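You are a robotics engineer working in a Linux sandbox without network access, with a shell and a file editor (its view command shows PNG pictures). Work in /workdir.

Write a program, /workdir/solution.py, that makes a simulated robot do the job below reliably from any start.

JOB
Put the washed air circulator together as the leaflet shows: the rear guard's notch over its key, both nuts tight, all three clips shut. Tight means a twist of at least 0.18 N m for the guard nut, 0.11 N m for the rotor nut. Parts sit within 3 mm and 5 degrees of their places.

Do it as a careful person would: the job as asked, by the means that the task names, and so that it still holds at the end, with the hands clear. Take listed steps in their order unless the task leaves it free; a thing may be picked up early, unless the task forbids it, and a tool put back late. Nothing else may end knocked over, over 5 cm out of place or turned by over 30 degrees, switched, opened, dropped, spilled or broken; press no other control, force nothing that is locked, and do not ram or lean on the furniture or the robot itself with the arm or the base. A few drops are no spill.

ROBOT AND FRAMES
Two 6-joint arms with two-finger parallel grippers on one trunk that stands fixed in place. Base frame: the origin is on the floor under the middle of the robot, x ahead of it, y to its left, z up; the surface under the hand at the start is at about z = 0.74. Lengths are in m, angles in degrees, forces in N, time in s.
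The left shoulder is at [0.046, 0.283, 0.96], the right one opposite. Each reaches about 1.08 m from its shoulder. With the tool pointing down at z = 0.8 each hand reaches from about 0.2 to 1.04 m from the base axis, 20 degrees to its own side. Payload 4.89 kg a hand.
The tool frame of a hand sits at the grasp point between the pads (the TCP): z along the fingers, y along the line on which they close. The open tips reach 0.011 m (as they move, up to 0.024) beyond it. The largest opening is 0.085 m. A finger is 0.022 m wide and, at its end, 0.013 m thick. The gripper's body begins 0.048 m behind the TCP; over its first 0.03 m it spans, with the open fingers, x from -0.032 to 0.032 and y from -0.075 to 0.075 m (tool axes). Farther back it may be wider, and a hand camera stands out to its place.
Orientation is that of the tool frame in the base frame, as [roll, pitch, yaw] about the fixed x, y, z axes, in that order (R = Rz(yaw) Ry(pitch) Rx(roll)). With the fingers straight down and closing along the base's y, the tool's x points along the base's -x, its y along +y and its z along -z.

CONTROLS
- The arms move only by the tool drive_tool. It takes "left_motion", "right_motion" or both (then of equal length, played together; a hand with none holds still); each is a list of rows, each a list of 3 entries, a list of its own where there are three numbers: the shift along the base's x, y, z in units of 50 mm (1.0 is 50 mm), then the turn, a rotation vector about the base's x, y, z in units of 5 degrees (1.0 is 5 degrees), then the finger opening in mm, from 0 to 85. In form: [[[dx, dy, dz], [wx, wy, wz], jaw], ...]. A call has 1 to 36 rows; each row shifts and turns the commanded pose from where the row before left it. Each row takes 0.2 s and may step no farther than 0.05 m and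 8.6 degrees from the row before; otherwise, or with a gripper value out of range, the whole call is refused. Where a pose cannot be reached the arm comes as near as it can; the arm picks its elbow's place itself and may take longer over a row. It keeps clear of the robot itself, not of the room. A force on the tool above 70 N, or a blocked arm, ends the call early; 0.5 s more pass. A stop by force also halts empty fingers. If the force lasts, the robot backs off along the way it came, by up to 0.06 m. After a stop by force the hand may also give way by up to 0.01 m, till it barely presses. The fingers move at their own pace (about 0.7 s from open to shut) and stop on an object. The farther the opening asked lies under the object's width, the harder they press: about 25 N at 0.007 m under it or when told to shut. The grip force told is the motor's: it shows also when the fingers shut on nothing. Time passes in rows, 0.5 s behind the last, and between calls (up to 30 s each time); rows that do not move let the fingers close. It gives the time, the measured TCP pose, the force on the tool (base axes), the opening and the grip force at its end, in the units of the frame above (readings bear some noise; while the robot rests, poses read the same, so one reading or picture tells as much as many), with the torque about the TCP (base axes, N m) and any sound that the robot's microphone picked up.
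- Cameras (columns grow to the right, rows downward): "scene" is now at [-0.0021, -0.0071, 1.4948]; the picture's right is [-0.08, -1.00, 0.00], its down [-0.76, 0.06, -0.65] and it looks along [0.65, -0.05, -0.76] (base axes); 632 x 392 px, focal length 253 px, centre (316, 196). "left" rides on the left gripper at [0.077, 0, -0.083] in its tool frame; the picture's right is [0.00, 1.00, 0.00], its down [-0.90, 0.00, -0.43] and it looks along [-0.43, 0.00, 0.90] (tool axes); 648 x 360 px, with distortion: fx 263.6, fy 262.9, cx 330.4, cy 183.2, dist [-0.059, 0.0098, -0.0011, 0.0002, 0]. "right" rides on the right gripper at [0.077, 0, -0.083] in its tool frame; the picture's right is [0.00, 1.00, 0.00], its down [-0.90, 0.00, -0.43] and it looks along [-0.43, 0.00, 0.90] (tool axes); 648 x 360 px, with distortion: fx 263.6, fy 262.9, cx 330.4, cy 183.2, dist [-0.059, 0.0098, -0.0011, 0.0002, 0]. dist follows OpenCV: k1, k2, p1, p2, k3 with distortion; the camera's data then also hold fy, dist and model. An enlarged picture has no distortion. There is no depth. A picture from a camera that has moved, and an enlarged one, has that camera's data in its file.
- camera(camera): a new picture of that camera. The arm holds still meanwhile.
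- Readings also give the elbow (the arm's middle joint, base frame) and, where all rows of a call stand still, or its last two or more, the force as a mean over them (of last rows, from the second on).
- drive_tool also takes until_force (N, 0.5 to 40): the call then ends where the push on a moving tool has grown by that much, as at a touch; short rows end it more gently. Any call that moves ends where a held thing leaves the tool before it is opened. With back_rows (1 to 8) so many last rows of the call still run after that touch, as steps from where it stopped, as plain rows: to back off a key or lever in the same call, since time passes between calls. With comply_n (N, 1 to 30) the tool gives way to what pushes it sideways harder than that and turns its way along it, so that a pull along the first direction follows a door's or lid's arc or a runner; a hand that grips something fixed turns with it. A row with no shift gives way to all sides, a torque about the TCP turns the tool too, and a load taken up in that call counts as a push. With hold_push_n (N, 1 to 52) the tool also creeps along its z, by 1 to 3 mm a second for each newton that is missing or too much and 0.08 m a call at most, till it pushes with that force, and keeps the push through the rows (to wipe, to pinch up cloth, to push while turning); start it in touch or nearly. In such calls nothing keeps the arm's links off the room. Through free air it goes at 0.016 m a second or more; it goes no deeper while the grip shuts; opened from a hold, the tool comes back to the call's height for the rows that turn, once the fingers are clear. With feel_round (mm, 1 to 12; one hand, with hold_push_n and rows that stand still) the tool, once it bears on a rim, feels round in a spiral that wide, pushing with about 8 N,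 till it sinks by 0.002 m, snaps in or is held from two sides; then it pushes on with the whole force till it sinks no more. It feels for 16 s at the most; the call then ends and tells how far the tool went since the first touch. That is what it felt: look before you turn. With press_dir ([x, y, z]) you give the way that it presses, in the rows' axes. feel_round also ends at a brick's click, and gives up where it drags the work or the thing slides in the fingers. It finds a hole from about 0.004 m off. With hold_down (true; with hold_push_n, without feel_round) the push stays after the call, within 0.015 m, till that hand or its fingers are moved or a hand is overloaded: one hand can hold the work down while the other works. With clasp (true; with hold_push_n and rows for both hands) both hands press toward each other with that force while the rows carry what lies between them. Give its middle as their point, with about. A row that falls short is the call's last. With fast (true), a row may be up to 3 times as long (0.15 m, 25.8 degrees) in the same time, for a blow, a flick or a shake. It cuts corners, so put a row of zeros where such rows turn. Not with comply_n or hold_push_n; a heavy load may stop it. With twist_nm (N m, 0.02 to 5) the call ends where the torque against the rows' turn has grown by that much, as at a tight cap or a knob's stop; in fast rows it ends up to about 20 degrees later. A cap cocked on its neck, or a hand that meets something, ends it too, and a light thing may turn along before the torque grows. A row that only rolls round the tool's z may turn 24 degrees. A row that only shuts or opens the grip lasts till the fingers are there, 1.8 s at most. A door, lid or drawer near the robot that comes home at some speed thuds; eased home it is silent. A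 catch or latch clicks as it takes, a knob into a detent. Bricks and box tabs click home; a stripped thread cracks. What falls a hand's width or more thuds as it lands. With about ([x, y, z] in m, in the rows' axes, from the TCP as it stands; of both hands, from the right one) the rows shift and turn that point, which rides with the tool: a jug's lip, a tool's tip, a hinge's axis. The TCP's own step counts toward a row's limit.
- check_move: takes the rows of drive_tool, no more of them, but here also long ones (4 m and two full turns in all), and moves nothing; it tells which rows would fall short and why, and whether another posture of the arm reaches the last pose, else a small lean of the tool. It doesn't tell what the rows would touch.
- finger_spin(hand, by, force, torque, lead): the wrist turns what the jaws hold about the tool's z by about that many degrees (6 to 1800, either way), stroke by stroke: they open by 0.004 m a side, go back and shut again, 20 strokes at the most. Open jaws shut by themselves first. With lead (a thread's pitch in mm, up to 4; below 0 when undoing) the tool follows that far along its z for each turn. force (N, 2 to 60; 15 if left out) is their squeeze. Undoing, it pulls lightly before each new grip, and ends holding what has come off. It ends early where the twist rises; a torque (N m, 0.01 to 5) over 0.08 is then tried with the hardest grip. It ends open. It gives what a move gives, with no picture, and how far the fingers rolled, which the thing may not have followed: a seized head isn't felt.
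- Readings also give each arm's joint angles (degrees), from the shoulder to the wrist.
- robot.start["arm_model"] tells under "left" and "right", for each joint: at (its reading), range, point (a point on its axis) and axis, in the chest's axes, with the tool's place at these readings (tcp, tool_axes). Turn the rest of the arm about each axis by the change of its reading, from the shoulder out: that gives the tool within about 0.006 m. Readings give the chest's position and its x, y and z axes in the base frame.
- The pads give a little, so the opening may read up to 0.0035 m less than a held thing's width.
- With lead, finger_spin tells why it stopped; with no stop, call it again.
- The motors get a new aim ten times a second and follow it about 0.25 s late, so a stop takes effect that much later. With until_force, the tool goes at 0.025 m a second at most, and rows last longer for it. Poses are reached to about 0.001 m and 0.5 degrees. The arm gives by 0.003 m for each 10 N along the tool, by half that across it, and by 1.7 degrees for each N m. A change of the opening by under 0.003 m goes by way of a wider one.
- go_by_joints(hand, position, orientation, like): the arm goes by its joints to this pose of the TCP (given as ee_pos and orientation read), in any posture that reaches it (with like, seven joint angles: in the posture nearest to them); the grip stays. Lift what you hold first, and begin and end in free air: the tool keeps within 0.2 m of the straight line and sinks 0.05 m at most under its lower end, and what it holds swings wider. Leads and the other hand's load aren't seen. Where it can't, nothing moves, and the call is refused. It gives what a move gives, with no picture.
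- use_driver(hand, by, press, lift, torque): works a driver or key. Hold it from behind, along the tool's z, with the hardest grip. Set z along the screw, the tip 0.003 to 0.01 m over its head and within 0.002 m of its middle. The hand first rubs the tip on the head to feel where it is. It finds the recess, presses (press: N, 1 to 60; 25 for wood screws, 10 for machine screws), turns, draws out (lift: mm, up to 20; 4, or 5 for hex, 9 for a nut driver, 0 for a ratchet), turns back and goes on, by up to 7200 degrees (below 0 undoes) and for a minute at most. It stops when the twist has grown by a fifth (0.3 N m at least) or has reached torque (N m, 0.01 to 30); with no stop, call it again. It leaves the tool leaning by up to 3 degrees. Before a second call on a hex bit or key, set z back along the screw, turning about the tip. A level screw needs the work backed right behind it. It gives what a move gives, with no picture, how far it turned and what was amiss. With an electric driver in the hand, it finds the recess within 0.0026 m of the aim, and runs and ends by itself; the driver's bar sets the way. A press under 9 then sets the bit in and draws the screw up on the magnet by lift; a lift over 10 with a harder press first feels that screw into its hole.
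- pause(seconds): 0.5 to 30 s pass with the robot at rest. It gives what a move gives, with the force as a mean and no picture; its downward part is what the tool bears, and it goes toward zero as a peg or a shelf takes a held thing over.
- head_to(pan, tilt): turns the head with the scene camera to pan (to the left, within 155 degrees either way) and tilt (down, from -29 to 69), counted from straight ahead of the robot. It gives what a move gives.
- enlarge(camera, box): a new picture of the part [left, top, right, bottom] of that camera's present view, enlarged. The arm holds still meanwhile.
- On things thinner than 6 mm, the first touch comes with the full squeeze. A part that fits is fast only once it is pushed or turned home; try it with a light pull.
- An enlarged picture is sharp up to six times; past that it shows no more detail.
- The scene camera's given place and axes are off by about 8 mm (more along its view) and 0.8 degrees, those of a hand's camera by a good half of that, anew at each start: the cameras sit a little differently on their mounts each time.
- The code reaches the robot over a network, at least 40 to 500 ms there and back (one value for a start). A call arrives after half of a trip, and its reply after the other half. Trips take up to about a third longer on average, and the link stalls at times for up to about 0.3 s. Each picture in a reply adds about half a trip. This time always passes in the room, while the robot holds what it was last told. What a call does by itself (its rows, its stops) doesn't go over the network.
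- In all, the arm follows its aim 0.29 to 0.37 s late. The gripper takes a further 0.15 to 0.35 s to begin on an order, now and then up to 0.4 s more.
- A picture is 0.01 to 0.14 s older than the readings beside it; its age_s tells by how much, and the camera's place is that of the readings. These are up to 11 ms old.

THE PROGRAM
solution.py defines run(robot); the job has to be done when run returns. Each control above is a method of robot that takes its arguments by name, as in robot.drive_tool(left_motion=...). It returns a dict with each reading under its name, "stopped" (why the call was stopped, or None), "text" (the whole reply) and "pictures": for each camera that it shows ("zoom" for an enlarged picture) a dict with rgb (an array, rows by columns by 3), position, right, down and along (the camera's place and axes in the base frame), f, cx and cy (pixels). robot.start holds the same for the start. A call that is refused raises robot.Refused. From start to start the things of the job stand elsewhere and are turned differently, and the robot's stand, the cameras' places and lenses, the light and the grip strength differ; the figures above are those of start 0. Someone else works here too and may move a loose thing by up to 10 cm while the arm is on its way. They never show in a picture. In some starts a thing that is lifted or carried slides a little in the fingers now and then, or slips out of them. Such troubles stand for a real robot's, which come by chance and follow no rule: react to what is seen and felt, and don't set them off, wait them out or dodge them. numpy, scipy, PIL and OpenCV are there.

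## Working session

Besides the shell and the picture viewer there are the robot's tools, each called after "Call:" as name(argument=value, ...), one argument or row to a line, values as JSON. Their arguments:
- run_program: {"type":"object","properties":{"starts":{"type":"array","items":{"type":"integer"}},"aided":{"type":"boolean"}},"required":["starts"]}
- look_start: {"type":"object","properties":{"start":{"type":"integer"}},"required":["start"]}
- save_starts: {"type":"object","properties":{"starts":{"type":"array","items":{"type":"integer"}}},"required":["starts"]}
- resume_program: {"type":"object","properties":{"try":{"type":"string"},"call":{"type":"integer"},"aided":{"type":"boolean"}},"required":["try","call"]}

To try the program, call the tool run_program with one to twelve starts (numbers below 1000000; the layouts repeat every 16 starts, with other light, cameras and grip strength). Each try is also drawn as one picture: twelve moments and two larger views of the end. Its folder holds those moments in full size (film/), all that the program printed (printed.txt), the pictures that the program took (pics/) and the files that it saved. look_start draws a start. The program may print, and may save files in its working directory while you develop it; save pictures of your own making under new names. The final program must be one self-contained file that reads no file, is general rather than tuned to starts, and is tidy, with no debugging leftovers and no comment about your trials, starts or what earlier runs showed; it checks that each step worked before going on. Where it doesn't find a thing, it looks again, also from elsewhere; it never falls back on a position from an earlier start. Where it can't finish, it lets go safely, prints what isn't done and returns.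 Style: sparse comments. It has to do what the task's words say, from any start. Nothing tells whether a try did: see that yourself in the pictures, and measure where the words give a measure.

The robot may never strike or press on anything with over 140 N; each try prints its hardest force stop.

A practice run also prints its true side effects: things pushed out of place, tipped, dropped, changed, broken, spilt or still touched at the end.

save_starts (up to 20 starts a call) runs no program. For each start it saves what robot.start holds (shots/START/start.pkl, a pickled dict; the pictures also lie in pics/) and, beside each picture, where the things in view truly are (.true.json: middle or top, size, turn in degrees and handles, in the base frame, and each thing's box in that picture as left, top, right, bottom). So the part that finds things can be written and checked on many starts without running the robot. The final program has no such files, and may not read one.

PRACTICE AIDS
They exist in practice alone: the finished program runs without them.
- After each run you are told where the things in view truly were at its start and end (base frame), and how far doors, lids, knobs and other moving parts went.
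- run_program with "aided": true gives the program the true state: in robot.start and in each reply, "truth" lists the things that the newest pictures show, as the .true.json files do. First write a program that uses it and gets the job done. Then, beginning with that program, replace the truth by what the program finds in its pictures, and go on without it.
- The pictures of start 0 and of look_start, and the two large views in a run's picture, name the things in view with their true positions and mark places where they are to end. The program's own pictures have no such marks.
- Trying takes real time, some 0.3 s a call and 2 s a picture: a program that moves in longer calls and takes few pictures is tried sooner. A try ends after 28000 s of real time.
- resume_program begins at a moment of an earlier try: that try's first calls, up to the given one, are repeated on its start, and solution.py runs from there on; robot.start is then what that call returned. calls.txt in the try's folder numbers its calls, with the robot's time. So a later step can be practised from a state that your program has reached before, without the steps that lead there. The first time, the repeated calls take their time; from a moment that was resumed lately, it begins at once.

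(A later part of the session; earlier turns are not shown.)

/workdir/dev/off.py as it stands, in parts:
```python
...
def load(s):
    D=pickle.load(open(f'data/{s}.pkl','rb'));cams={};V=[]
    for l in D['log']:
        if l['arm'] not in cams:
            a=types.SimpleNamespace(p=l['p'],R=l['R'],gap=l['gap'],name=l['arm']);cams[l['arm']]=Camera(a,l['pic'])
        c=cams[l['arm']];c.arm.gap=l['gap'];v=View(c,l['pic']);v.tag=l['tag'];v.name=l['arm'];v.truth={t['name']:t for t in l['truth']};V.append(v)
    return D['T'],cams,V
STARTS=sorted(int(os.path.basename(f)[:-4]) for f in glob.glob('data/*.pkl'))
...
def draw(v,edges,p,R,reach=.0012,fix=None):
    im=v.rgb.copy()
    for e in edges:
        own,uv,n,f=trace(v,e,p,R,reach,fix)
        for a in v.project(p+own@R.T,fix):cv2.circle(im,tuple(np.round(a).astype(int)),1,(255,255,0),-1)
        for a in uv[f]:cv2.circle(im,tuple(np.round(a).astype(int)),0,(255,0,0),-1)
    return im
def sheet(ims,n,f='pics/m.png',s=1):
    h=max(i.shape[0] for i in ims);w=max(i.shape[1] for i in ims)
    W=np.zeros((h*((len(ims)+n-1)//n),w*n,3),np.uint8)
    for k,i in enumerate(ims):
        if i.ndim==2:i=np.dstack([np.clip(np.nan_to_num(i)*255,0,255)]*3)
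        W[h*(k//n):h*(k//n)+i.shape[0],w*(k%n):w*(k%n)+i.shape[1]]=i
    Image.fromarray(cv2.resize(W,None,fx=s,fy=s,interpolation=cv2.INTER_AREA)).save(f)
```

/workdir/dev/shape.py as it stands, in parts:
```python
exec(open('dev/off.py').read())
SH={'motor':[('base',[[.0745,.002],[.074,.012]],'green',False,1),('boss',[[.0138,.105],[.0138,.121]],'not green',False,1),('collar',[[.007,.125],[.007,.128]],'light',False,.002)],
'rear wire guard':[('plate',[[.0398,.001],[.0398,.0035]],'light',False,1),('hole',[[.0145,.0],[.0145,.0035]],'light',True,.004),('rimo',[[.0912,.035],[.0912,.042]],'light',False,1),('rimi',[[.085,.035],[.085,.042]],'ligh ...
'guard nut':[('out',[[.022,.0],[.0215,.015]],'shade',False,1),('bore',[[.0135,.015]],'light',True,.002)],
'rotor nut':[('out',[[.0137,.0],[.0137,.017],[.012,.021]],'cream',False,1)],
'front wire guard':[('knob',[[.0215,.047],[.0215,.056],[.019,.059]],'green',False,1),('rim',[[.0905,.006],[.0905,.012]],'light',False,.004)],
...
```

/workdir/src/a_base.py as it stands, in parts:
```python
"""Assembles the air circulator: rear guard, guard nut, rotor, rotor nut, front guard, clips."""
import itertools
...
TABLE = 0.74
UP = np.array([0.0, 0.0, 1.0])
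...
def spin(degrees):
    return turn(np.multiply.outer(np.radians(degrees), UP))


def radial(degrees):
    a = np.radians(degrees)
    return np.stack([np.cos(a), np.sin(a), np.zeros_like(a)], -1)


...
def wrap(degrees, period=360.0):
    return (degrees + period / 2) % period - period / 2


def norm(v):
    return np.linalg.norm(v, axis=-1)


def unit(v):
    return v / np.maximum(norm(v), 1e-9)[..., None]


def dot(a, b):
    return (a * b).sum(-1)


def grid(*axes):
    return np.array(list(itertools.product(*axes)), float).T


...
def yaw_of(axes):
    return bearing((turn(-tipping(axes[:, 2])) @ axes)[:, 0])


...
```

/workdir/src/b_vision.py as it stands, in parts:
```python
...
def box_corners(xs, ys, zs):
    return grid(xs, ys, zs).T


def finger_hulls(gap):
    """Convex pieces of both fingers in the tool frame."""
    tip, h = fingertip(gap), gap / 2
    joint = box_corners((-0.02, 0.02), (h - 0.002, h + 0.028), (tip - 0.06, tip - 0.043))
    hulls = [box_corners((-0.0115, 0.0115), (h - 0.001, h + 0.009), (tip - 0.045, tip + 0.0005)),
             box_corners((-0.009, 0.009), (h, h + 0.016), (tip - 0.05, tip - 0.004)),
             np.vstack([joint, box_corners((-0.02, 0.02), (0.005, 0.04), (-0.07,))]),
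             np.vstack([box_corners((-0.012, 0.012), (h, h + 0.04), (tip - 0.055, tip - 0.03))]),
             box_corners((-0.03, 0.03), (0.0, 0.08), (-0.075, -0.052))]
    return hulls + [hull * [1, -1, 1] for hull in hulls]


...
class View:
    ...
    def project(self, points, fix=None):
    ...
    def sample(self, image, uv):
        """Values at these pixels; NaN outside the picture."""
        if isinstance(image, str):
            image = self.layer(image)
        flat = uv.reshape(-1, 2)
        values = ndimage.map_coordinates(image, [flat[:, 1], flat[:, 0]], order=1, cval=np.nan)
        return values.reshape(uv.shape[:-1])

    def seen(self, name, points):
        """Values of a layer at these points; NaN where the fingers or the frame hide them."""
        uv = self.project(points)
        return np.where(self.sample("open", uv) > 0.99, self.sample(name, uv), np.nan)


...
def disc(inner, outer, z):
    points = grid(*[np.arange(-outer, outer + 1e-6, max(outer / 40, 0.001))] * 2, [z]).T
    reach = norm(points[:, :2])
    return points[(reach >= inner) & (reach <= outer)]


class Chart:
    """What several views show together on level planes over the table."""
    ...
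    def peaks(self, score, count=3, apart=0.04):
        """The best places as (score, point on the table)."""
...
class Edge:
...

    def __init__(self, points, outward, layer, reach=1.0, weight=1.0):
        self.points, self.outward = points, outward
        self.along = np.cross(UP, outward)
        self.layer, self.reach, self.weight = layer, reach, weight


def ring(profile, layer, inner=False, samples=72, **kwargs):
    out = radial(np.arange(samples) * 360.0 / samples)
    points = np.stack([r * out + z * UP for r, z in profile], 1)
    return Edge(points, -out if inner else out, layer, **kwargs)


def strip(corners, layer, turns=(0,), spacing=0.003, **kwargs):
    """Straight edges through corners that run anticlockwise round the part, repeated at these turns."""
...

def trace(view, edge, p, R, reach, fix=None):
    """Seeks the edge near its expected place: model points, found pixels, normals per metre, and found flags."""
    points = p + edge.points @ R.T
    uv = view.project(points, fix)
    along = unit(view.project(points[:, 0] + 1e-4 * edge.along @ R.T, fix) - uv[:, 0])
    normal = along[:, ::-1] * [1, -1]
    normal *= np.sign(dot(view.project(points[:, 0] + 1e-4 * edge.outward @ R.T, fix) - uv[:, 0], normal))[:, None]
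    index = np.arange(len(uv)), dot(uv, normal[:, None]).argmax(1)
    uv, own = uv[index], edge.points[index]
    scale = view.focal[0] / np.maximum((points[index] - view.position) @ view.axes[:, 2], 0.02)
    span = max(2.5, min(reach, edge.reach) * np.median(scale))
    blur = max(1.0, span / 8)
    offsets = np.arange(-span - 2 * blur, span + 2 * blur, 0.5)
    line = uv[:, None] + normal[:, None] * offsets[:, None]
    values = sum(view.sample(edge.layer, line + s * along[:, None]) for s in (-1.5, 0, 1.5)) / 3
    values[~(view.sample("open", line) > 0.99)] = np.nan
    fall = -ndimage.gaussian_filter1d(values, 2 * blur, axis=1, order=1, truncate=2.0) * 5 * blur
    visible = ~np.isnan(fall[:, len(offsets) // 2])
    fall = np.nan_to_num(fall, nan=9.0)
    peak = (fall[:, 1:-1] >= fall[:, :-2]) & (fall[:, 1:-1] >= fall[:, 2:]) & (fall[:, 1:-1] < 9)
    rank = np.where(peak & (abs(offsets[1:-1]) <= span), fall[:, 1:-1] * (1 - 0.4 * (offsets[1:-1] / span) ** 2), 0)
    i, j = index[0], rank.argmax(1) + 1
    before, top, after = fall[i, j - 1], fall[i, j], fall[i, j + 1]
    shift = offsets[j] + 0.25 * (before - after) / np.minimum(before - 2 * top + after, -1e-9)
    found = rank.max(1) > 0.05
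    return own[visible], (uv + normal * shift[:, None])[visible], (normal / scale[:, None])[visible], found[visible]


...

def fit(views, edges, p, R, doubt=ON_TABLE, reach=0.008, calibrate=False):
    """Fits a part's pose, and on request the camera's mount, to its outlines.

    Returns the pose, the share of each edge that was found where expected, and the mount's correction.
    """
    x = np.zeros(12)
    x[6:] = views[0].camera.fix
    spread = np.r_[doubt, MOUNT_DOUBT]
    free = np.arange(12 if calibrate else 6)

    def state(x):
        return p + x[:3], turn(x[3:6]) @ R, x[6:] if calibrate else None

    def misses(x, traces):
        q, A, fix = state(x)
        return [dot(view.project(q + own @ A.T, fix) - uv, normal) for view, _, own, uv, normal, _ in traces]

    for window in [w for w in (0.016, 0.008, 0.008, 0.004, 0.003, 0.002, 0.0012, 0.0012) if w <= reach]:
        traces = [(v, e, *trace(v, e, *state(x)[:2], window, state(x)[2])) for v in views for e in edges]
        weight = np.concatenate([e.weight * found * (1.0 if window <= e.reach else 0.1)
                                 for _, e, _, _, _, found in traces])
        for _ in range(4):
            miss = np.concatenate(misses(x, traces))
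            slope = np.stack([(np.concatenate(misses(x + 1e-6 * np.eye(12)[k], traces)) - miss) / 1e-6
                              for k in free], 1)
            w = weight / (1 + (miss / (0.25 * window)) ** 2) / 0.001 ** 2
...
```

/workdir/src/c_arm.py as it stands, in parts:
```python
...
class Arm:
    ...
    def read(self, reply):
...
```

View /workdir/pics/m.png

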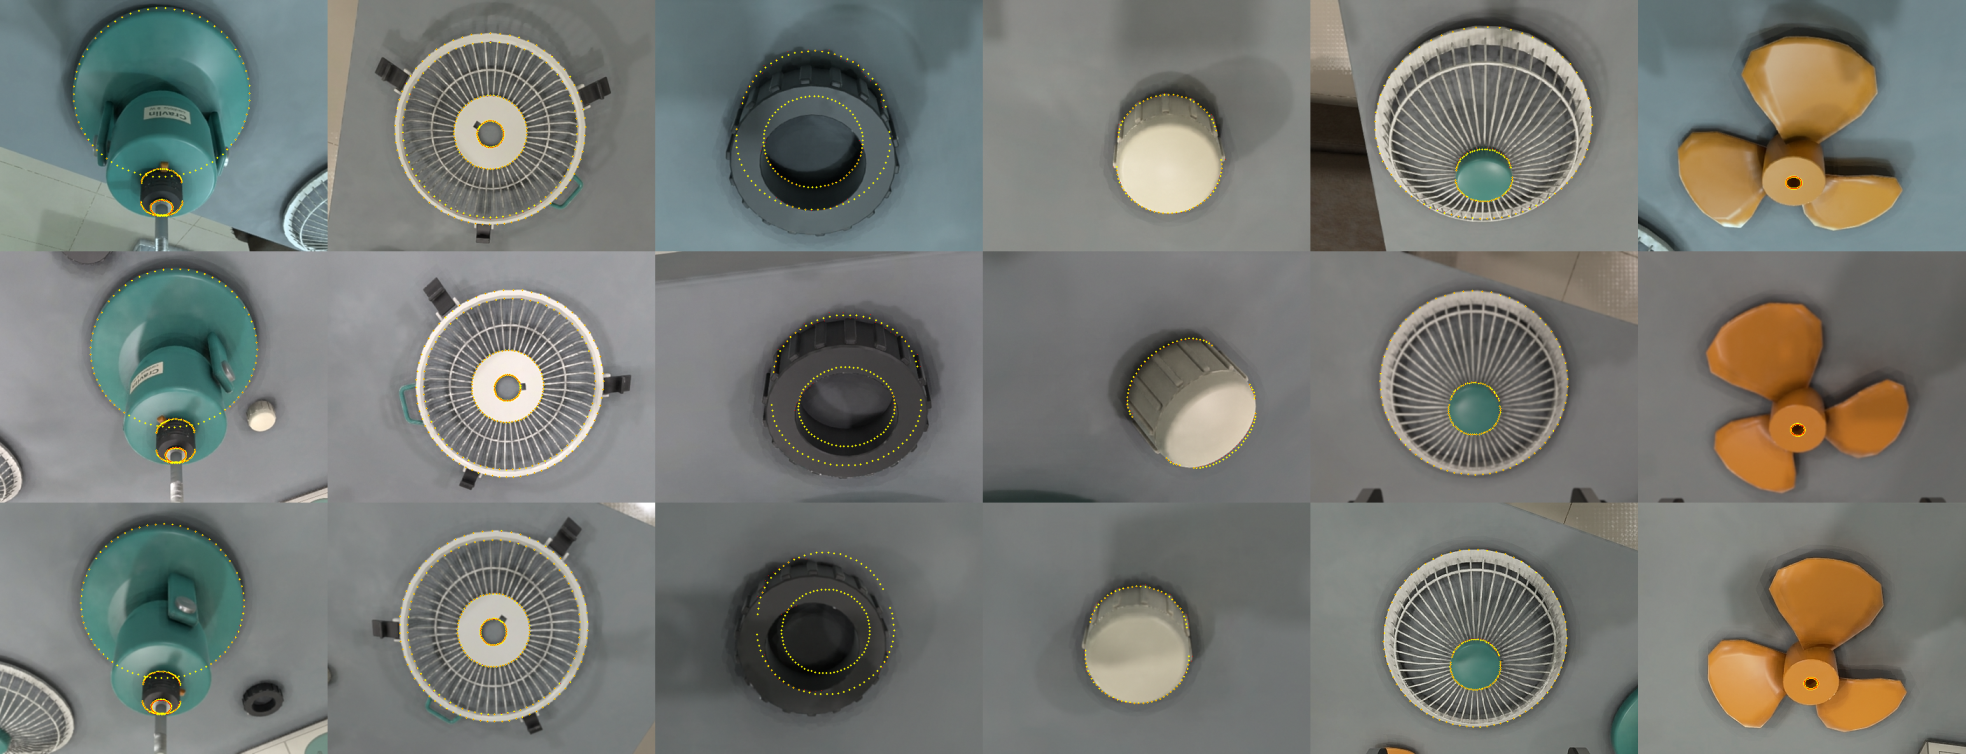

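```bash
cd /workdir && cat >> dev/off.py <<'E'
def loadc(s):
    T,cams,V=load(s);C,P=pickle.load(open('dev/cal.pkl','rb'))[s]
    for n,c in cams.items():c.fix,c.grey=C[n]
    return T,cams,V,P
def rectify(v,o,ex,ey,hx,hy,res):
    X,Y=np.meshgrid(np.arange(-hx,hx,res),-np.arange(-hy,hy,res))
    uv=v.project(o+X[...,None]*ex+Y[...,None]*ey).astype(np.float32)
    return cv2.remap(v.rgb,uv,None,cv2.INTER_CUBIC)
def gridlines(im,res,step,hx,hy):
    im=im.copy()
    for k in range(-30,31):
        x=int(round((hx+k*step)/res));y=int(round((hy-k*step)/res));c=(255,0,0) if k==0 else (0,0,255) if k%5==0 else (255,255,255)
        if 0<=x<im.shape[1]:im[::4,x]=c
        if 0<=y<im.shape[0]:im[y,::4]=c
    return im
E
cat > dev/t2.py <<'E'
exec(open('dev/off.py').read())
rot=[];key=[];leaf=[];clip=[]
for s in STARTS:
    T,cams,V,P=loadc(s)
    v=[v for v in V if v.tag=='rotor'][0];y=T['rotor']['yaw']
    for k in range(3):rot.append(rectify(v,P['rotor']+UP*.012,radial(y+120*k),radial(y+120*k+90),.08,.08,.00025))
    y=T['circulator motor']['yaw']-90
    for v in [v for v in V if v.tag=='motor']:
        if dot(unit((v.position-P['motor'])*[1,1,0]),radial(y))>-.3:key.append(rectify(v,P['motor']+UP*.108+.016*radial(y),radial(y),radial(y+90),.016,.016,.00005))
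    y=T['rear wire guard']['yaw']-90;v=[v for v in V if v.tag=='rear wire guard'][0]
    clip.append(rectify(v,P['rear wire guard']+UP*.038,radial(y),radial(y+90),.128,.128,.0004))
    if 'leaflet' in T:
        t=T['leaflet'];y=t['yaw'];e=radial(y+90);up=unit(e*.155+UP*.265)
        for v in [v for v in V if v.tag=='survey' and v.name=='right'][1:2]:leaf.append(rectify(v,np.array([*t['centre'][:2],TABLE])-.0965*e+up*.15,radial(y),up,.24,.24,.00075))
md=lambda a:np.median(a,0).astype(np.uint8)
sheet([gridlines(md(rot),.00025,.01,.08,.08),gridlines(md(key),.00005,.002,.016,.016),gridlines(md(clip),.0004,.01,.128,.128)]+[gridlines(l,.00075,.05,.24,.24) for l in leaf[:3]],3)
E
python3 dev/t2.py
```

```text
(no output)
```

View /workdir/pics/m.png

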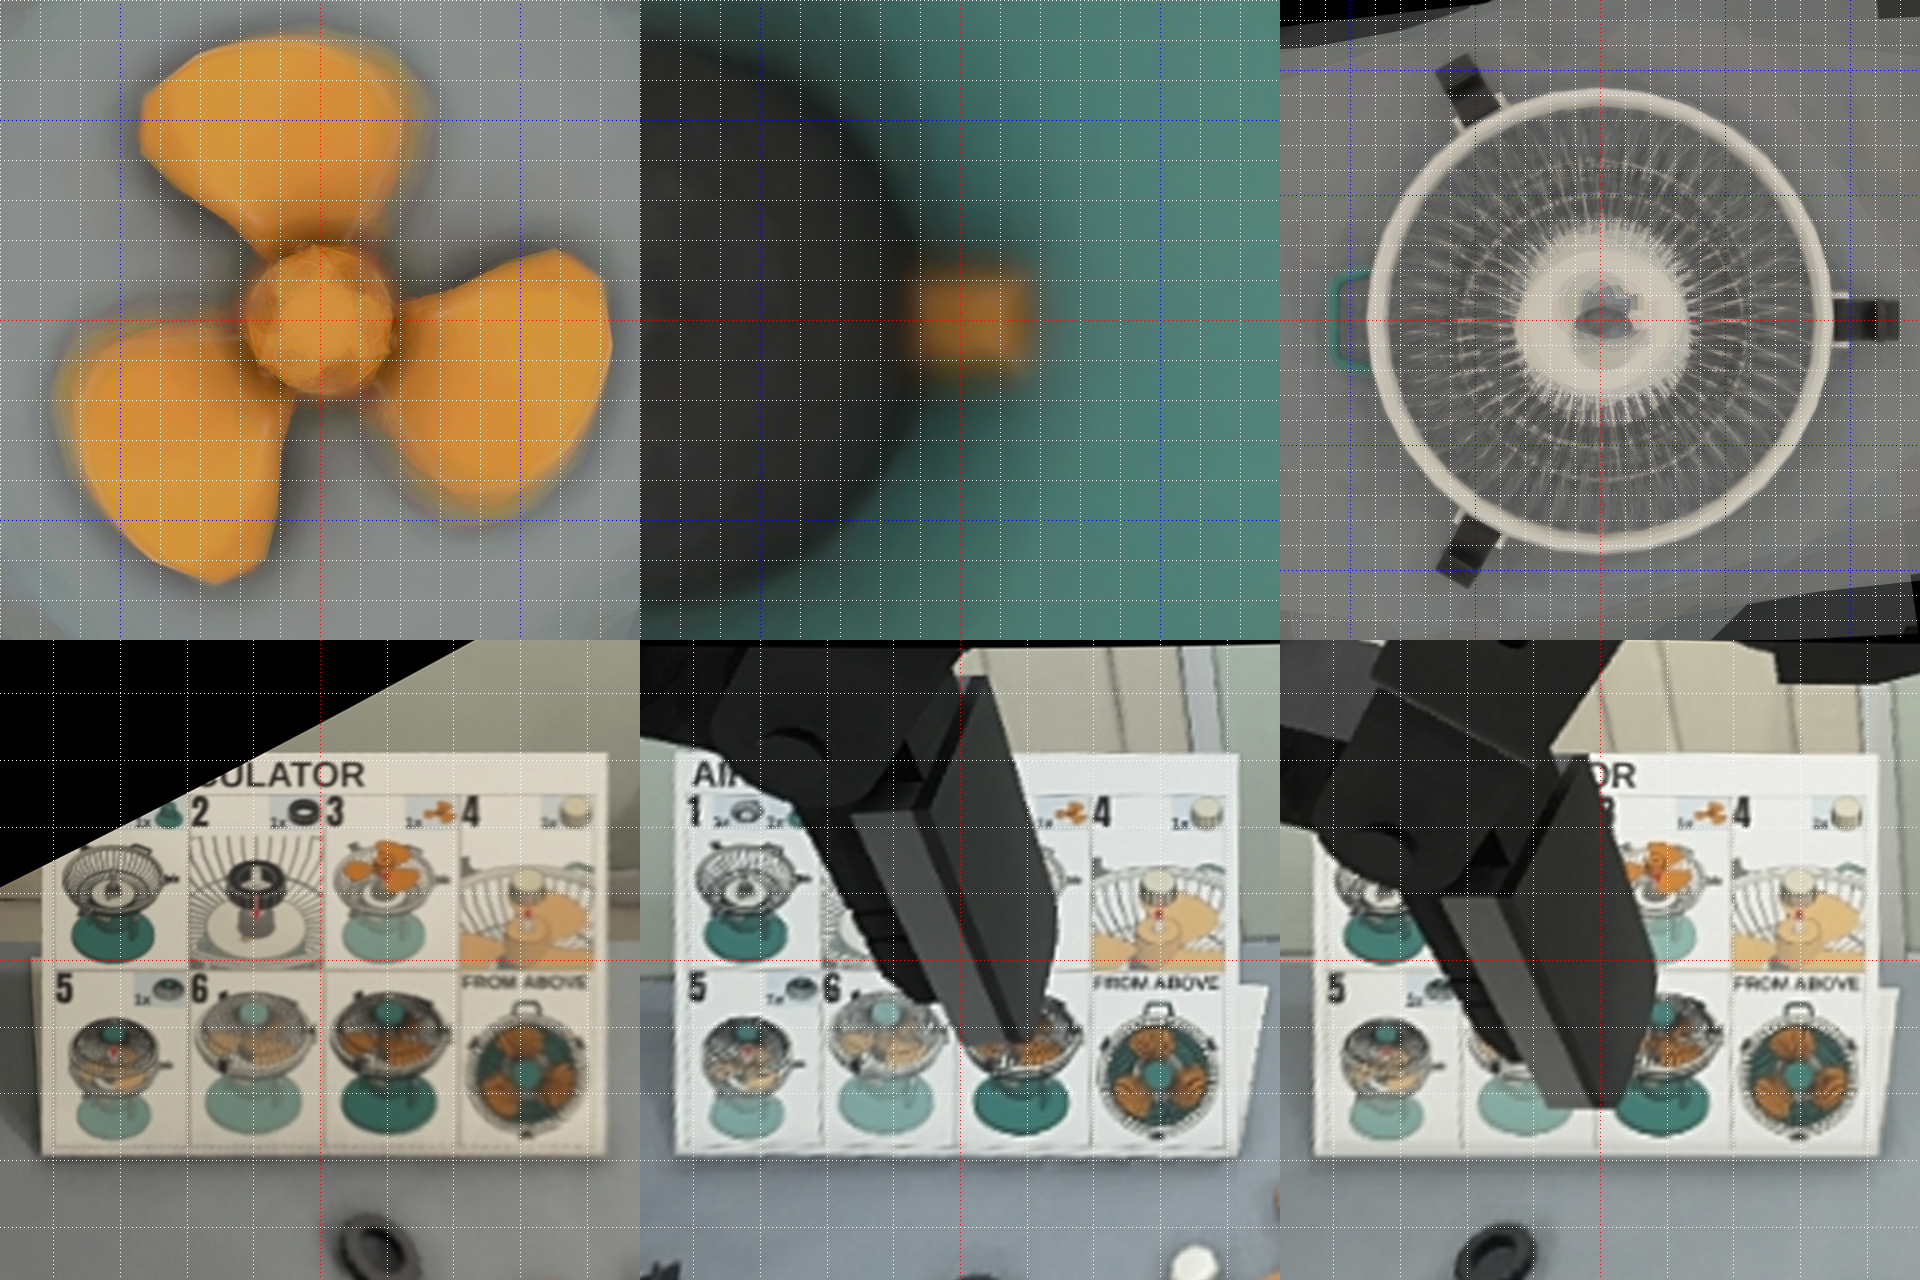

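```bash
cd /workdir && cat > dev/blade.py <<'E'
exec(open('dev/off.py').read())
B=np.array([(16,-21),(21,-32),(28,-43),(38,-50),(48,-49),(60,-38),(69,-22),(73,-6),(71,10),(59,18),(45,14),(27,7)],float)
B=np.c_[B,np.full(len(B),12.)]/1000;B0=B.copy()
D=[]
for s in STARTS:
    T,cams,V,P=loadc(s);D.append([[v for v in V if v.tag=='rotor'][0],P['rotor'],spin(T['rotor']['yaw'])])
bore=ring([[.0044,.028]],'light',True,reach=.004,weight=3)
for win in (.006,.006,.004,.003,.002,.002,.0015,.0012):
    e=strip(B,'red',turns=(0,120,240))
    n=len(e.points)//3;seg=[];
    for i,(a,b) in enumerate(zip(B,B[1:])):
        k=max(1,round(norm(b-a)/.003));seg+=[(i,(j+.5)/k) for j in range(k)]
    Wm=np.zeros((n,len(B)))
    for r,(i,t) in enumerate(seg):Wm[r,i]=1-t;Wm[r,i+1]=t
    tr=[]
    for v,p,R in D:
        own,uv,nn,f=trace(v,e,p,R,win);idx=norm(own[:,None]-e.points[None,:,0]).argmin(1);tr.append((idx[f],uv[f],nn[f]))
    def res(x):
        b=Wm@x.reshape(-1,3);pts=np.vstack([b@spin(t).T for t in (0,120,240)])
        return np.r_[np.concatenate([dot(v.project(p+pts[i]@R.T)-uv,nn) for (v,p,R),(i,uv,nn) in zip(D,tr)])*1000,(x-B0.ravel())*np.tile([300,300,100],len(B))]
    r=least_squares(res,B.ravel(),loss='cauchy',f_scale=win*300,x_scale=.001,max_nfev=8);B=r.x.reshape(-1,3)
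    print(np.median(abs(r.fun)))
    if win<.004:
        for d in D:d[1],d[2],sh,_=fit([d[0]],[strip(B,'red',turns=(0,120,240)),bore],d[1],d[2],reach=.002)
print(np.round(B*1000,1).tolist())
sheet([draw(v,[strip(B,'red',turns=(0,120,240)),bore],p,R) for v,p,R in D[:6]],3)
E
python3 dev/blade.py
```

```text
0.24452147048795592
0.18192470821845336
0.1789277934198496
0.17683391027126813
0.1269535737149279
0.12758759660771982
0.1271077199783384
0.1282079221116742
[[11.8, -21.2, 3.2], [18.1, -32.0, 3.6], [24.6, -41.7, 3.3], [36.5, -50.3, 3.7], [51.4, -48.2, 4.8], [64.9, -34.5, 6.7], [70.3, -21.5, 8.9], [73.2, -6.9, 11.1], [69.7, 10.2, 13.7], [59.8, 17.4, 14.6], [46.1, 13.9, 14.8], [27.3, 5.0, 14.9]]
```

View /workdir/pics/m.png

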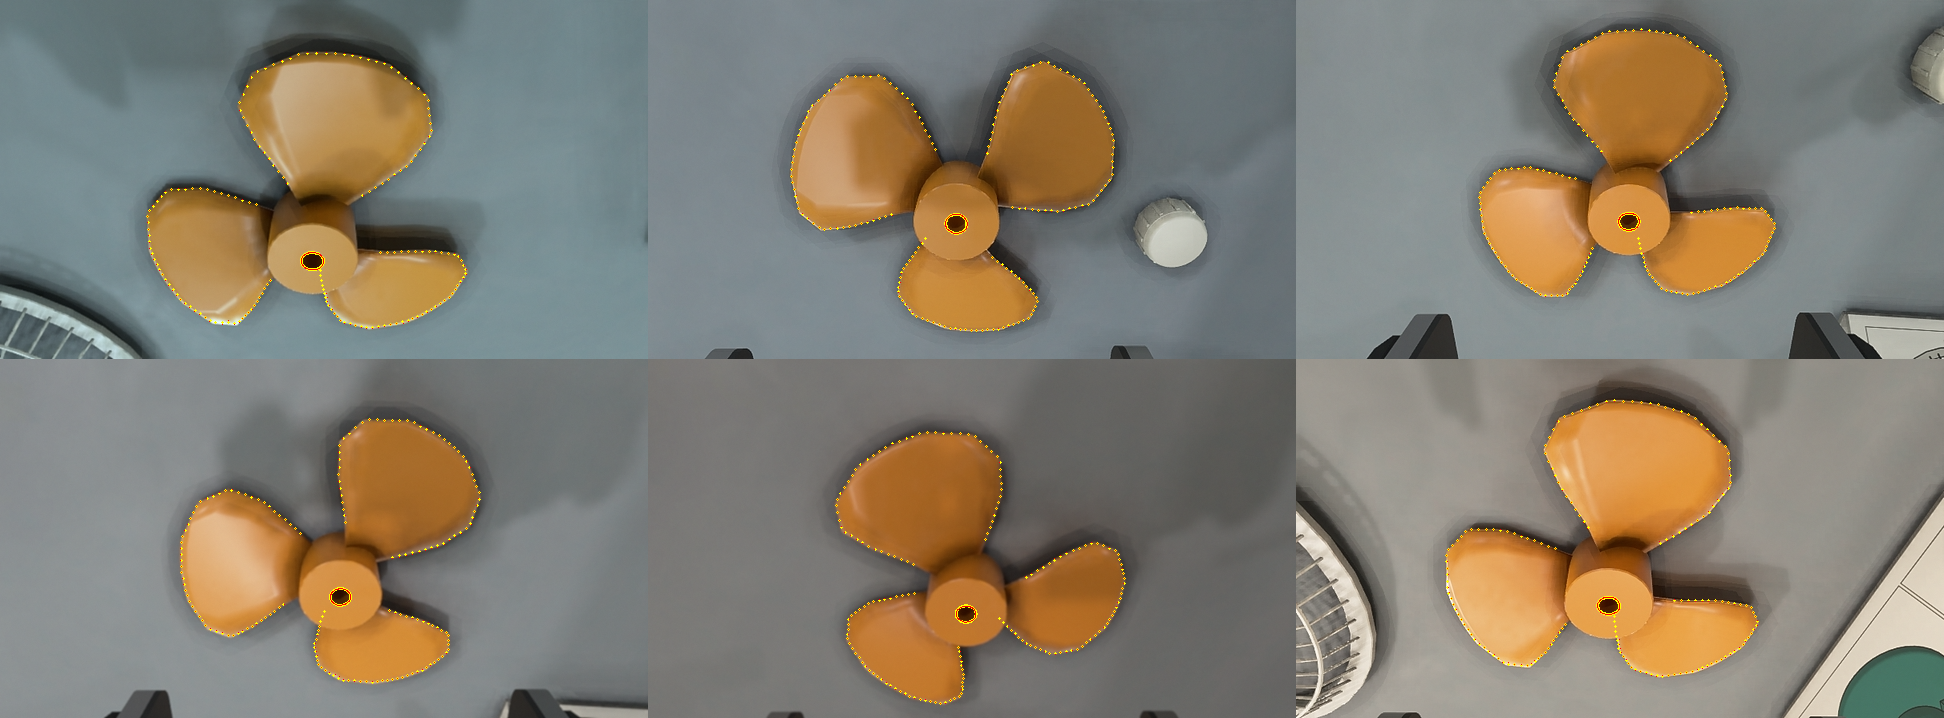

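```bash
cd /workdir && python3 - <<'E'
s=open('src/b_vision.py').read()
s=s.replace('''    def __init__(self, points, outward, layer, reach=1.0, weight=1.0):
        self.points, self.outward = points, outward
        self.along = np.cross(UP, outward)
        self.layer, self.reach, self.weight = layer, reach, weight
''','''    def __init__(self, points, outward, layer, reach=1.0, weight=1.0, either_way=False):
        self.points, self.outward = points, outward
        self.along = np.cross(UP, outward)
        self.layer, self.reach, self.weight, self.either_way = layer, reach, weight, either_way
''')
old=s[s.index('def trace('):s.index('    span = max(2.5')]
new='''def silhouette(view, edge, p, R, fix=None):
    """The edge's samples as the view shows them: model points, pixels, normals and pixels per metre."""
    points = p + edge.points @ R.T
    uv = view.project(points, fix)
    along = unit(view.project(points[:, 0] + 1e-4 * edge.along @ R.T, fix) - uv[:, 0])
    normal = along[:, ::-1] * [1, -1]
    normal *= np.sign(dot(view.project(points[:, 0] + 1e-4 * edge.outward @ R.T, fix) - uv[:, 0], normal))[:, None]
    index = np.arange(len(uv)), dot(uv, normal[:, None]).argmax(1)
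    scale = view.focal[0] / np.maximum((points[index] - view.position) @ view.axes[:, 2], 0.02)
    return edge.points[index], uv[index], normal, scale


def sweep(view, edges, p, R, places, axes, blur=0.0005):
    """Of these poses near (p, R), the one at which the outlines show best."""
    total = np.zeros(len(places))
    for edge in edges:
        own, _, normal, scale = silhouette(view, edge, p, R)
        sigma = max(1.0, blur * np.median(scale))
        smooth = cv2.GaussianBlur(view.layer(edge.layer), (0, 0), sigma)
        smooth[cv2.erode(view.layer("open"), np.ones((5, 5))) < 1] = np.nan
        uv = view.project(places[:, None] + own @ axes.swapaxes(-1, -2))
        fall = view.sample(smooth, uv - sigma * normal) - view.sample(smooth, uv + sigma * normal)
        fall = np.nan_to_num(abs(fall) if edge.either_way else fall)
        total += edge.weight * np.tanh(fall / 0.12).sum(1)
    best = total.argmax()
    return places[best], axes[best] if axes.ndim == 3 else axes


def trace(view, edge, p, R, reach, fix=None):
    """Seeks the edge near its expected place: model points, found pixels, normals per metre, and found flags."""
    own, uv, normal, scale = silhouette(view, edge, p, R, fix)
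    along = normal[:, ::-1] * [1, -1]
'''
s=s.replace(old,new)
s=s.replace('''    fall = np.nan_to_num(fall, nan=9.0)
''','''    fall = np.nan_to_num(abs(fall) if edge.either_way else fall, nan=9.0)
''')
s=s.replace("i, j = index[0], rank.argmax(1) + 1","i, j = np.arange(len(uv)), rank.argmax(1) + 1")
old=s[s.index('    joint = box_corners'):s.index('    return hulls + [hull')]
new='''    knuckle = box_corners((-0.014, 0.014), (h + 0.002, h + 0.024), (tip - 0.056, tip - 0.04))
    hulls = [box_corners((-0.0115, 0.0115), (h - 0.0005, h + 0.008), (tip - 0.04, tip + 0.0005)),
             box_corners((-0.008, 0.008), (h, h + 0.014), (tip - 0.045, tip - 0.003)),
             np.vstack([knuckle, box_corners((-0.02, 0.02), (0.008, 0.03), (-0.075,))]),
             box_corners((-0.008, 0.008), (h + 0.01, h + 0.04), (tip - 0.06, tip - 0.04)),
             box_corners((-0.012, 0.012), (0.045, 0.08), (-0.075, -0.04))]
'''
s=s.replace(old,new)
open('src/b_vision.py','w').write(s)
E
cat > src/d_parts.py <<'E'
# ---------------------------------------------------------------- the things on the table

GUARD_SEAT = 0.105
SHAFT_TOP = 0.169
CLIP_TURNS = (0, 120, 240)
BLADE = np.array([(18.1, -32.0, 3.6), (24.6, -41.7, 3.3), (36.5, -50.3, 3.7), (51.4, -48.2, 4.8), (64.9, -34.5, 6.7),
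                  (70.3, -21.5, 8.9), (73.2, -6.9, 11.1), (69.7, 10.2, 13.7), (59.8, 17.4, 14.6),
                  (46.1, 13.9, 14.8), (27.3, 5.0, 14.9)]) / 1000


def sector(radii, bearings, z):
    r, a = grid(radii, bearings)
    return r[:, None] * radial(a) + z * UP


def thrice(points):
    return np.vstack([points @ spin(t).T for t in CLIP_TURNS])


class Thing:
    """A thing's pose (the middle of its underside) and its shape as upright cylinders (x, y, radius, low, high)."""
    name = ""
    solids = ()
    edges = ()
    template = ()
    marks = ()

    def __init__(self):
        self.p, self.R = None, np.eye(3)
        self.in_hand = None
        solids = np.array(self.solids)
        self.radius, self.height = (norm(solids[:, :2]) + solids[:, 2]).max(), solids[:, 4].max()

    @property
    def yaw(self):
        return yaw_of(self.R)

    def distance(self, points):
        q = ((points - self.p) @ self.R)[..., None, :]
        solids = np.array(self.solids)
        side = norm(q[..., :2] - solids[:, :2]) - solids[:, 2]
        above = np.maximum(solids[:, 3] - q[..., 2], q[..., 2] - solids[:, 4])
        outside = np.hypot(np.maximum(side, 0), np.maximum(above, 0))
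        return (outside + np.minimum(np.maximum(side, above), 0)).min(-1)

    def hulls(self, margin=0.0):
        out = radial(np.arange(0, 360, 20.0))
        return [self.p + np.vstack([(x, y, z) + (r + margin) * out for z in (low, high)]) @ self.R.T
                for x, y, r, low, high in self.solids]

    def balls_in_hand(self):
        p, R = self.in_hand
        balls = []
        for x, y, r, low, high in self.solids:
            size = min(r, (high - low) / 2)
            rim = (r - size) * radial(np.arange(0, 360, 24.0 if r > 0.04 else 90.0)) + (x, y, (low + high) / 2)
            balls.append(np.c_[p + rim @ R.T, np.full(len(rim), size)])
        return np.vstack(balls)

    def find_turn(self, views):
        """Turns the model to where its marks show best."""
        turns = spin(np.arange(0.0, 360.0, 1.5))
        total = 0
        for layer, points in self.marks:
            places = self.p + points @ (self.R @ turns).swapaxes(1, 2)
            values = np.hstack([view.seen(layer, places) for view in views])
            total = total + np.nansum(values, 1) / np.maximum(np.isfinite(values).sum(1), 0.3 * values.shape[1])
        self.R = self.R @ turns[ndimage.gaussian_filter1d(total, 1.5, mode="wrap").argmax()]


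class Motor(Thing):
    """Its x axis points to the key."""
    name = "motor"
    solids = [(0, 0, 0.075, 0, 0.02), (0, 0, 0.05, 0, 0.106), (0, 0, 0.014, 0.106, SHAFT_TOP)]
    boss = [(0.0139, 0.1061), (0.0135, 0.1227)]
    collar = ring([(0.007, 0.128)], "light", samples=36, reach=0.002)
    edges = [ring([(0.0739, 0.002), (0.075, 0.0132)], "green"), ring(boss, "not green"), collar,
             strip([(0.0148, -0.0027, 0.108), (0.0195, -0.0027, 0.108), (0.0195, 0.0027, 0.108),
                    (0.0148, 0.0027, 0.108)], "red", spacing=0.0008, reach=0.003)]
    template = [("teal", disc(0, 0.07, 0.012), 0, 1), ("teal", disc(0.02, 0.036, 0.105), 0, 1),
                ("not teal", disc(0.085, 0.11, 0.0), 0, 1)]
    marks = [("orange", sector((0.0155, 0.017, 0.0185), (-7, -3.5, 0, 3.5, 7), 0.108))]
    spot = np.array([0.0, 0.0, 0.19])


class RearGuard(Thing):
    """Its x axis points to the notch and to one clip."""
    name = "rear guard"
    solids = [(0, 0, 0.092, 0.014, 0.042), (0, 0, 0.066, 0, 0.014), (-0.092, 0, 0.022, 0.03, 0.04)]
    solids += [(*0.106 * radial(t)[:2], 0.015, 0.032, 0.048) for t in CLIP_TURNS]
    rim = [ring([(0.0912, 0.035), (0.0917, 0.0419)], "light"),
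           ring([(0.086, 0.0354), (0.0852, 0.042)], "light", inner=True, reach=0.003, weight=0.5)]
    clips = [strip([(0.101, -0.0085, 0.0365), (0.118, -0.0085, 0.0365)], "shade", CLIP_TURNS, 0.002, reach=0.004),
             strip([(0.118, 0.0085, 0.0365), (0.101, 0.0085, 0.0365)], "shade", CLIP_TURNS, 0.002, reach=0.004)]
    plate = [ring([(0.0397, 0.001), (0.0398, 0.0036)], "light"),
             ring([(0.0152, 0.0002), (0.0145, 0.0035)], "light", inner=True, samples=48, reach=0.004)]
    edges = rim + plate + clips
    template = [("white", disc(0.018, 0.038, 0.003), 0, 0.9), ("white", disc(0.084, 0.092, 0.04), 0.1, 0.5),
                ("not white", disc(0.048, 0.075, 0.02), 0, 0.8), ("plain", disc(0.1, 0.115, 0.02), 0.1, 0.7)]
    marks = [("dark", thrice(sector((0.102, 0.108, 0.114), (-3, 0, 3), 0.038))),
             ("teal", sector((0.104, 0.106, 0.108), np.arange(172, 189, 2), 0.035)),
             ("not white", sector((0.0165, 0.018), (-6, 0, 6), 0.002))]
    spot = np.array([0.01, 0.0, 0.21])
    width = 0.0065


class GuardNut(Thing):
    name = "guard nut"
    solids = [(0, 0, 0.0225, 0, 0.015)]
    edges = [ring([(0.021, 0.015)], "shade", either_way=True),
             ring([(0.0128, 0.015)], "shade", inner=True, either_way=True),
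             ring([(0.0216, 0.0), (0.0212, 0.015)], "shade", weight=0.5)]
    template = [("dark", disc(0, 0.021, 0.008), 0, 0.8), ("not dark", disc(0.032, 0.045, 0.0), 0, 1),
                ("plain", disc(0.032, 0.05, 0.0), 0, 0.9)]
    spot = np.array([0.0, 0.0, 0.1])
    width, grip_low = 0.045, 0.0045
    pitch, twist = 1.5, 0.25
    entry, rest, seat = 0.125, 0.1165, 0.1085


class Rotor(Thing):
    name = "rotor"
    solids = [(0, 0, 0.073, 0, 0.016), (0, 0, 0.018, 0, 0.028)]
    edges = [strip(BLADE, "red", CLIP_TURNS),
             ring([(0.0044, 0.028)], "light", inner=True, samples=24, reach=0.003, weight=2)]
    template = [("orange", disc(0, 0.022, 0.018), 0, 0.9), ("orange", disc(0.035, 0.068, 0.01), 0, 0.5),
                ("not orange", disc(0.08, 0.1, 0.01), 0, 1), ("plain", disc(0.08, 0.1, 0.0), 0.2, 0.8)]
    marks = [("orange", thrice(sector((0.035, 0.05, 0.06), np.arange(-52, 13, 4), 0.01))),
             ("not orange", thrice(sector((0.035, 0.05, 0.06), np.arange(22, 57, 4), 0.01)))]
    spot = np.array([0.0, 0.0, 0.12])
    width, grip_low = 0.0352, 0.017
    entry, seat = SHAFT_TOP, 0.128


class RotorNut(Thing):
    name = "rotor nut"
    solids = [(0, 0, 0.0145, 0, 0.021)]
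    edges = [ring([(0.014, 0.0003), (0.0138, 0.0171), (0.0116, 0.0206)], "cream")]
    template = [("white", disc(0, 0.012, 0.016), 0, 0.7), ("not white", disc(0.022, 0.034, 0.016), 0, 1),
                ("plain", disc(0.025, 0.042, 0.0), 0, 0.9)]
    spot = np.array([0.0, 0.0, 0.1])
    width, grip_low = 0.0275, 0.006
    pitch, twist = 1.25, 0.17
    entry, rest, seat = SHAFT_TOP, 0.1638, 0.156


class FrontGuard(Thing):
    name = "front guard"
    solids = [(0, 0, 0.092, 0, 0.022), (0, 0, 0.078, 0.02, 0.044), (0, 0, 0.022, 0.044, 0.059)]
    edges = [ring([(0.0903, 0.0061), (0.0913, 0.012)], "light", reach=0.004),
             ring([(0.0217, 0.0466), (0.0216, 0.0563), (0.0193, 0.0592)], "green")]
    template = [("teal", disc(0, 0.018, 0.056), 0, 0.8), ("not teal", disc(0.032, 0.06, 0.05), 0, 1),
                ("white", disc(0.082, 0.091, 0.012), 0.1, 0.5), ("not white", disc(0.1, 0.115, 0.01), 0.1, 0.8)]
    spot = np.array([0.005, 0.0, 0.16])
    width, grip_low = 0.0424, 0.047
    entry, seat = 0.147, 0.141


def on_board(across, up):
    """Points of the leaflet's leaning face."""
    x, v = grid(across, up)
    return np.c_[x, 0.505 * v, 0.863 * v]


class Leaflet(Thing):
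    """Its origin is the middle of its lower front edge; y points to its back."""
    name = "leaflet"
    solids = [(0, 0.1, 0.235, 0, 0.265)]
    corners = np.vstack([box_corners((-0.21, 0.21), (0, 0.193), (0,)),
                         box_corners((-0.21, 0.21), (0.155, 0.193), (0.265,))])
    edges = [strip(on_board((-0.21, 0.21), (0.002,)), "light", spacing=0.01),
             strip(on_board((0.21,), (0.002, 0.3)), "light", spacing=0.01),
             strip(on_board((-0.21,), (0.3, 0.002)), "light", spacing=0.01)]
    across = np.arange(-0.2, 0.201, 0.02)
    template = [("white", on_board(across, (0.012,)), 0, 0.7),
                ("white", on_board(across, (0.135,)), 0.2, 0.6),
                ("plain", box_corners(across, (-0.015, -0.03), (0,)), 0, 0.8),
                ("not white", box_corners((-0.235, -0.25), (0, 0.015), (0.01,)), 0.2, 1),
                ("not white", box_corners((0.235, 0.25), (0, 0.015), (0.01,)), 0.2, 1),
                ("teal", on_board((-0.17, -0.157, -0.144), (0.166,)), 0.2, 0.6),
                ("teal", on_board((0.03, 0.045, 0.06), (0.038,)), 0.2, 0.6)]

    def distance(self, points):
        x, y, z = np.moveaxis((points - self.p) @ self.R, -1, 0)
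        section = np.max([0.505 * z - 0.863 * y, -y, y - 0.193, z - 0.265], 0)
        end = abs(x) - 0.21
        return np.hypot(np.maximum(section, 0), np.maximum(end, 0)) + np.minimum(np.maximum(section, end), 0)

    def hulls(self, margin=0.0):
        grown = self.corners + margin * np.sign(self.corners - [0, 0.1, 0]) * [1, 0.3, 1]
        return [self.p + grown @ self.R.T]


class Room:
    """The table and what is known to stand on it."""

    def __init__(self):
        self.things = []

    def placed(self, skip=()):
        return [t for t in self.things if t.p is not None and t.in_hand is None and t not in skip]

    def clearance(self, centres, radii, skip=(), table=True):
        distance = centres[..., 2] - TABLE if table else np.ones(centres.shape[:-1])
        for thing in self.placed(skip):
            distance = np.minimum(distance, thing.distance(centres))
        return (distance - radii).min(-1)


def table_colour(views, centre):
    """The commonest colour on the table round this point."""
    pixels = []
    for view in views:
        uv = view.project(centre + disc(0.09, 0.15, -centre[2] + TABLE)[::5])
        column, row = uv[view.sample("open", uv) > 0.99].astype(int).T
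        pixels.append(view.rgb[row, column])
    pixels = np.vstack(pixels).astype(float)
    colour = np.median(pixels, 0)
    for _ in range(4):
        colour = np.median(pixels[norm(pixels / colour - 1) <= np.percentile(norm(pixels / colour - 1), 60)], 0)
    return colour.astype(np.float32)


def find_leaflet(views, leaflet):
    chart = Chart(views, cell=0.01)
    score, yaw = max((chart.score(leaflet.template, yaw).max(), yaw) for yaw in range(0, 360, 4))
    if score < 0.12:
        return False
    _, p = chart.peaks(chart.score(leaflet.template, yaw), 1)[0]
    leaflet.p, leaflet.R = fit(views, leaflet.edges, p, spin(yaw), reach=0.016, finest=0.004)[:2]
    return True
E
python3 - <<'E'
s=open('/workdir/src/b_vision.py').read()
s=s.replace("reach=0.008, calibrate=False):","reach=0.008, finest=0.0012, calibrate=False):")
s=s.replace("0.0012, 0.0012) if w <= reach]","0.0012, 0.0012) if finest <= w <= reach]")
open('/workdir/src/b_vision.py','w').write(s)
E
cat > dev/t3.py <<'E'
exec(open('dev/off.py').read())
NM={'motor':'circulator motor','rear guard':'rear wire guard','front guard':'front wire guard'}
for s in STARTS:
    t0=time.time()
    T,cams,V=load(s);sv=[v for v in V if v.tag in('survey','start')]
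    for c in cams.values():c.grey=np.median([np.median(v.rgb.reshape(-1,3),0) for v in sv if v.camera is c],0).astype(np.float32)
    m=Motor();ch=Chart(sv);pk=ch.peaks(ch.score(m.template),2,.1);m.p=pk[0][1]
    for c in cams.values():c.grey=table_colour([v for v in sv if v.camera is c],m.p)
    for v in sv:v.layers={}
    out=[f'{s} motor {pk[0][0]:.2f}/{pk[1][0]:.2f} {norm(m.p[:2]-T["circulator motor"]["centre"][:2])*1e3:.0f}']
    lf=Leaflet();ok=find_leaflet(sv,lf);t=T['leaflet']
    c=Chart(sv,cell=.01).score(lf.template,lf.yaw).max()
    out.append(f'leaf {c:.2f} {norm((lf.p+lf.R@[0,.0965,0])[:2]-t["centre"][:2])*1e3:.0f} {wrap(lf.yaw-t["yaw"]):.1f}')
    ch=Chart(sv,lf.hulls(.01)+m.hulls(.003))
    for P in (RearGuard(),FrontGuard(),Rotor(),GuardNut(),RotorNut()):
        pk=ch.peaks(ch.score(P.template),2,max(.04,P.radius));n=NM.get(P.name,P.name)
        tp=np.array(T[n]['centre']) if n in T else np.array([.928,.21,0])
        if P.name=='rear guard':tp=tp+.0095*radial(T[n]['yaw']-90)
        out.append(f'{P.name[:7]} {pk[0][0]:.2f}/{pk[1][0]:.2f} {norm(pk[0][1][:2]-tp[:2])*1e3:.0f}')
    print(' | '.join(out),'%.1fs'%(time.time()-t0))
E
python3 dev/t3.py
```

```text
0 motor 0.58/0.07 5 | leaf 0.65 11 -0.3 | rear gu 0.46/0.20 6 | front g 0.80/0.07 7 | rotor 0.99/0.20 8 | guard n 0.86/0.65 3 | rotor n 0.84/0.75 247 6.5s
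1 motor 0.64/0.08 3 | leaf 0.98 7 0.0 | rear gu 0.55/0.14 5 | front g 0.75/0.04 2 | rotor 0.97/0.16 7 | guard n 0.91/0.52 2 | rotor n 0.87/0.57 8 5.7s
18 motor 0.61/0.07 8 | leaf 0.94 2 -0.1 | rear gu 0.46/0.11 5 | front g 0.95/0.04 8 | rotor 0.99/0.17 11 | guard n 0.87/0.48 3 | rotor n 0.91/0.57 9 5.3s
19 motor 0.64/0.07 5 | leaf 1.00 3 0.2 | rear gu 0.54/0.04 1 | front g 0.92/0.06 6 | rotor 0.99/0.20 8 | guard n 0.79/0.51 3 | rotor n 0.97/0.60 2 5.6s
20 motor 0.61/0.10 5 | leaf 0.94 14 1.9 | rear gu 0.77/0.12 7 | front g 0.90/0.04 7 | rotor 0.99/0.20 14 | guard n 0.84/0.53 10 | rotor n 0.93/0.69 8 5.4s
21 motor 0.57/0.10 7 | leaf 0.50 3 0.1 | rear gu 0.55/0.19 3 | front g 0.79/0.06 3 | rotor 0.99/0.18 2 | guard n 0.76/0.63 5 | rotor n 0.94/0.61 5 6.2s
22 motor 0.61/0.07 3 | leaf 0.68 3 -0.1 | rear gu 0.73/0.32 4 | front g 0.94/0.06 3 | rotor 0.99/0.24 3 | guard n 0.85/0.63 5 | rotor n 0.95/0.55 6 6.9s
23 motor 0.71/0.09 3 | leaf 0.98 9 0.8 | rear gu 0.37/0.20 6 | front g 0.92/0.04 5 | rotor 0.99/0.20 5 | guard n 0.83/0.52 9 | rotor n 0.93/0.60 8 6.1s
24 motor 0.70/0.08 7 | leaf 0.93 6 -0.6 | rear gu 0.36/0.17 5 | front g 0.96/0.03 4 | rotor 0.99/0.19 5 | guard n 0.92/0.55 3 | rotor n 0.96/0.55 7 5.6s
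25 motor 0.70/0.08 5 | leaf 0.96 4 0.0 | rear gu 0.82/0.16 6 | front g 0.96/0.03 5 | rotor 0.99/0.18 4 | guard n 0.93/0.48 4 | rotor n 0.91/0.60 5 5.5s
26 motor 0.63/0.07 4 | leaf 0.64 10 -0.7 | rear gu 0.64/0.28 7 | front g 0.85/0.06 8 | rotor 0.99/0.20 8 | guard n 0.87/0.50 5 | rotor n 0.95/0.54 7 5.7s
27 motor 0.70/0.08 6 | leaf 1.00 12 -0.1 | rear gu 0.45/0.16 8 | front g 0.93/0.04 4 | rotor 0.99/0.19 2 | guard n 0.89/0.50 7 | rotor n 0.94/0.56 3 5.8s
28 motor 0.69/0.08 7 | leaf 0.96 5 0.6 | rear gu 0.91/0.14 6 | front g 0.94/0.05 6 | rotor 0.99/0.19 10 | guard n 0.91/0.42 2 | rotor n 0.97/0.61 4 5.7s
29 motor 0.58/0.08 10 | leaf 0.30 14 0.2 | rear gu 0.50/0.11 6 | front g 0.76/0.07 8 | rotor 0.98/0.16 14 | guard n 0.88/0.63 7 | rotor n 0.86/0.79 4 6.5s
```

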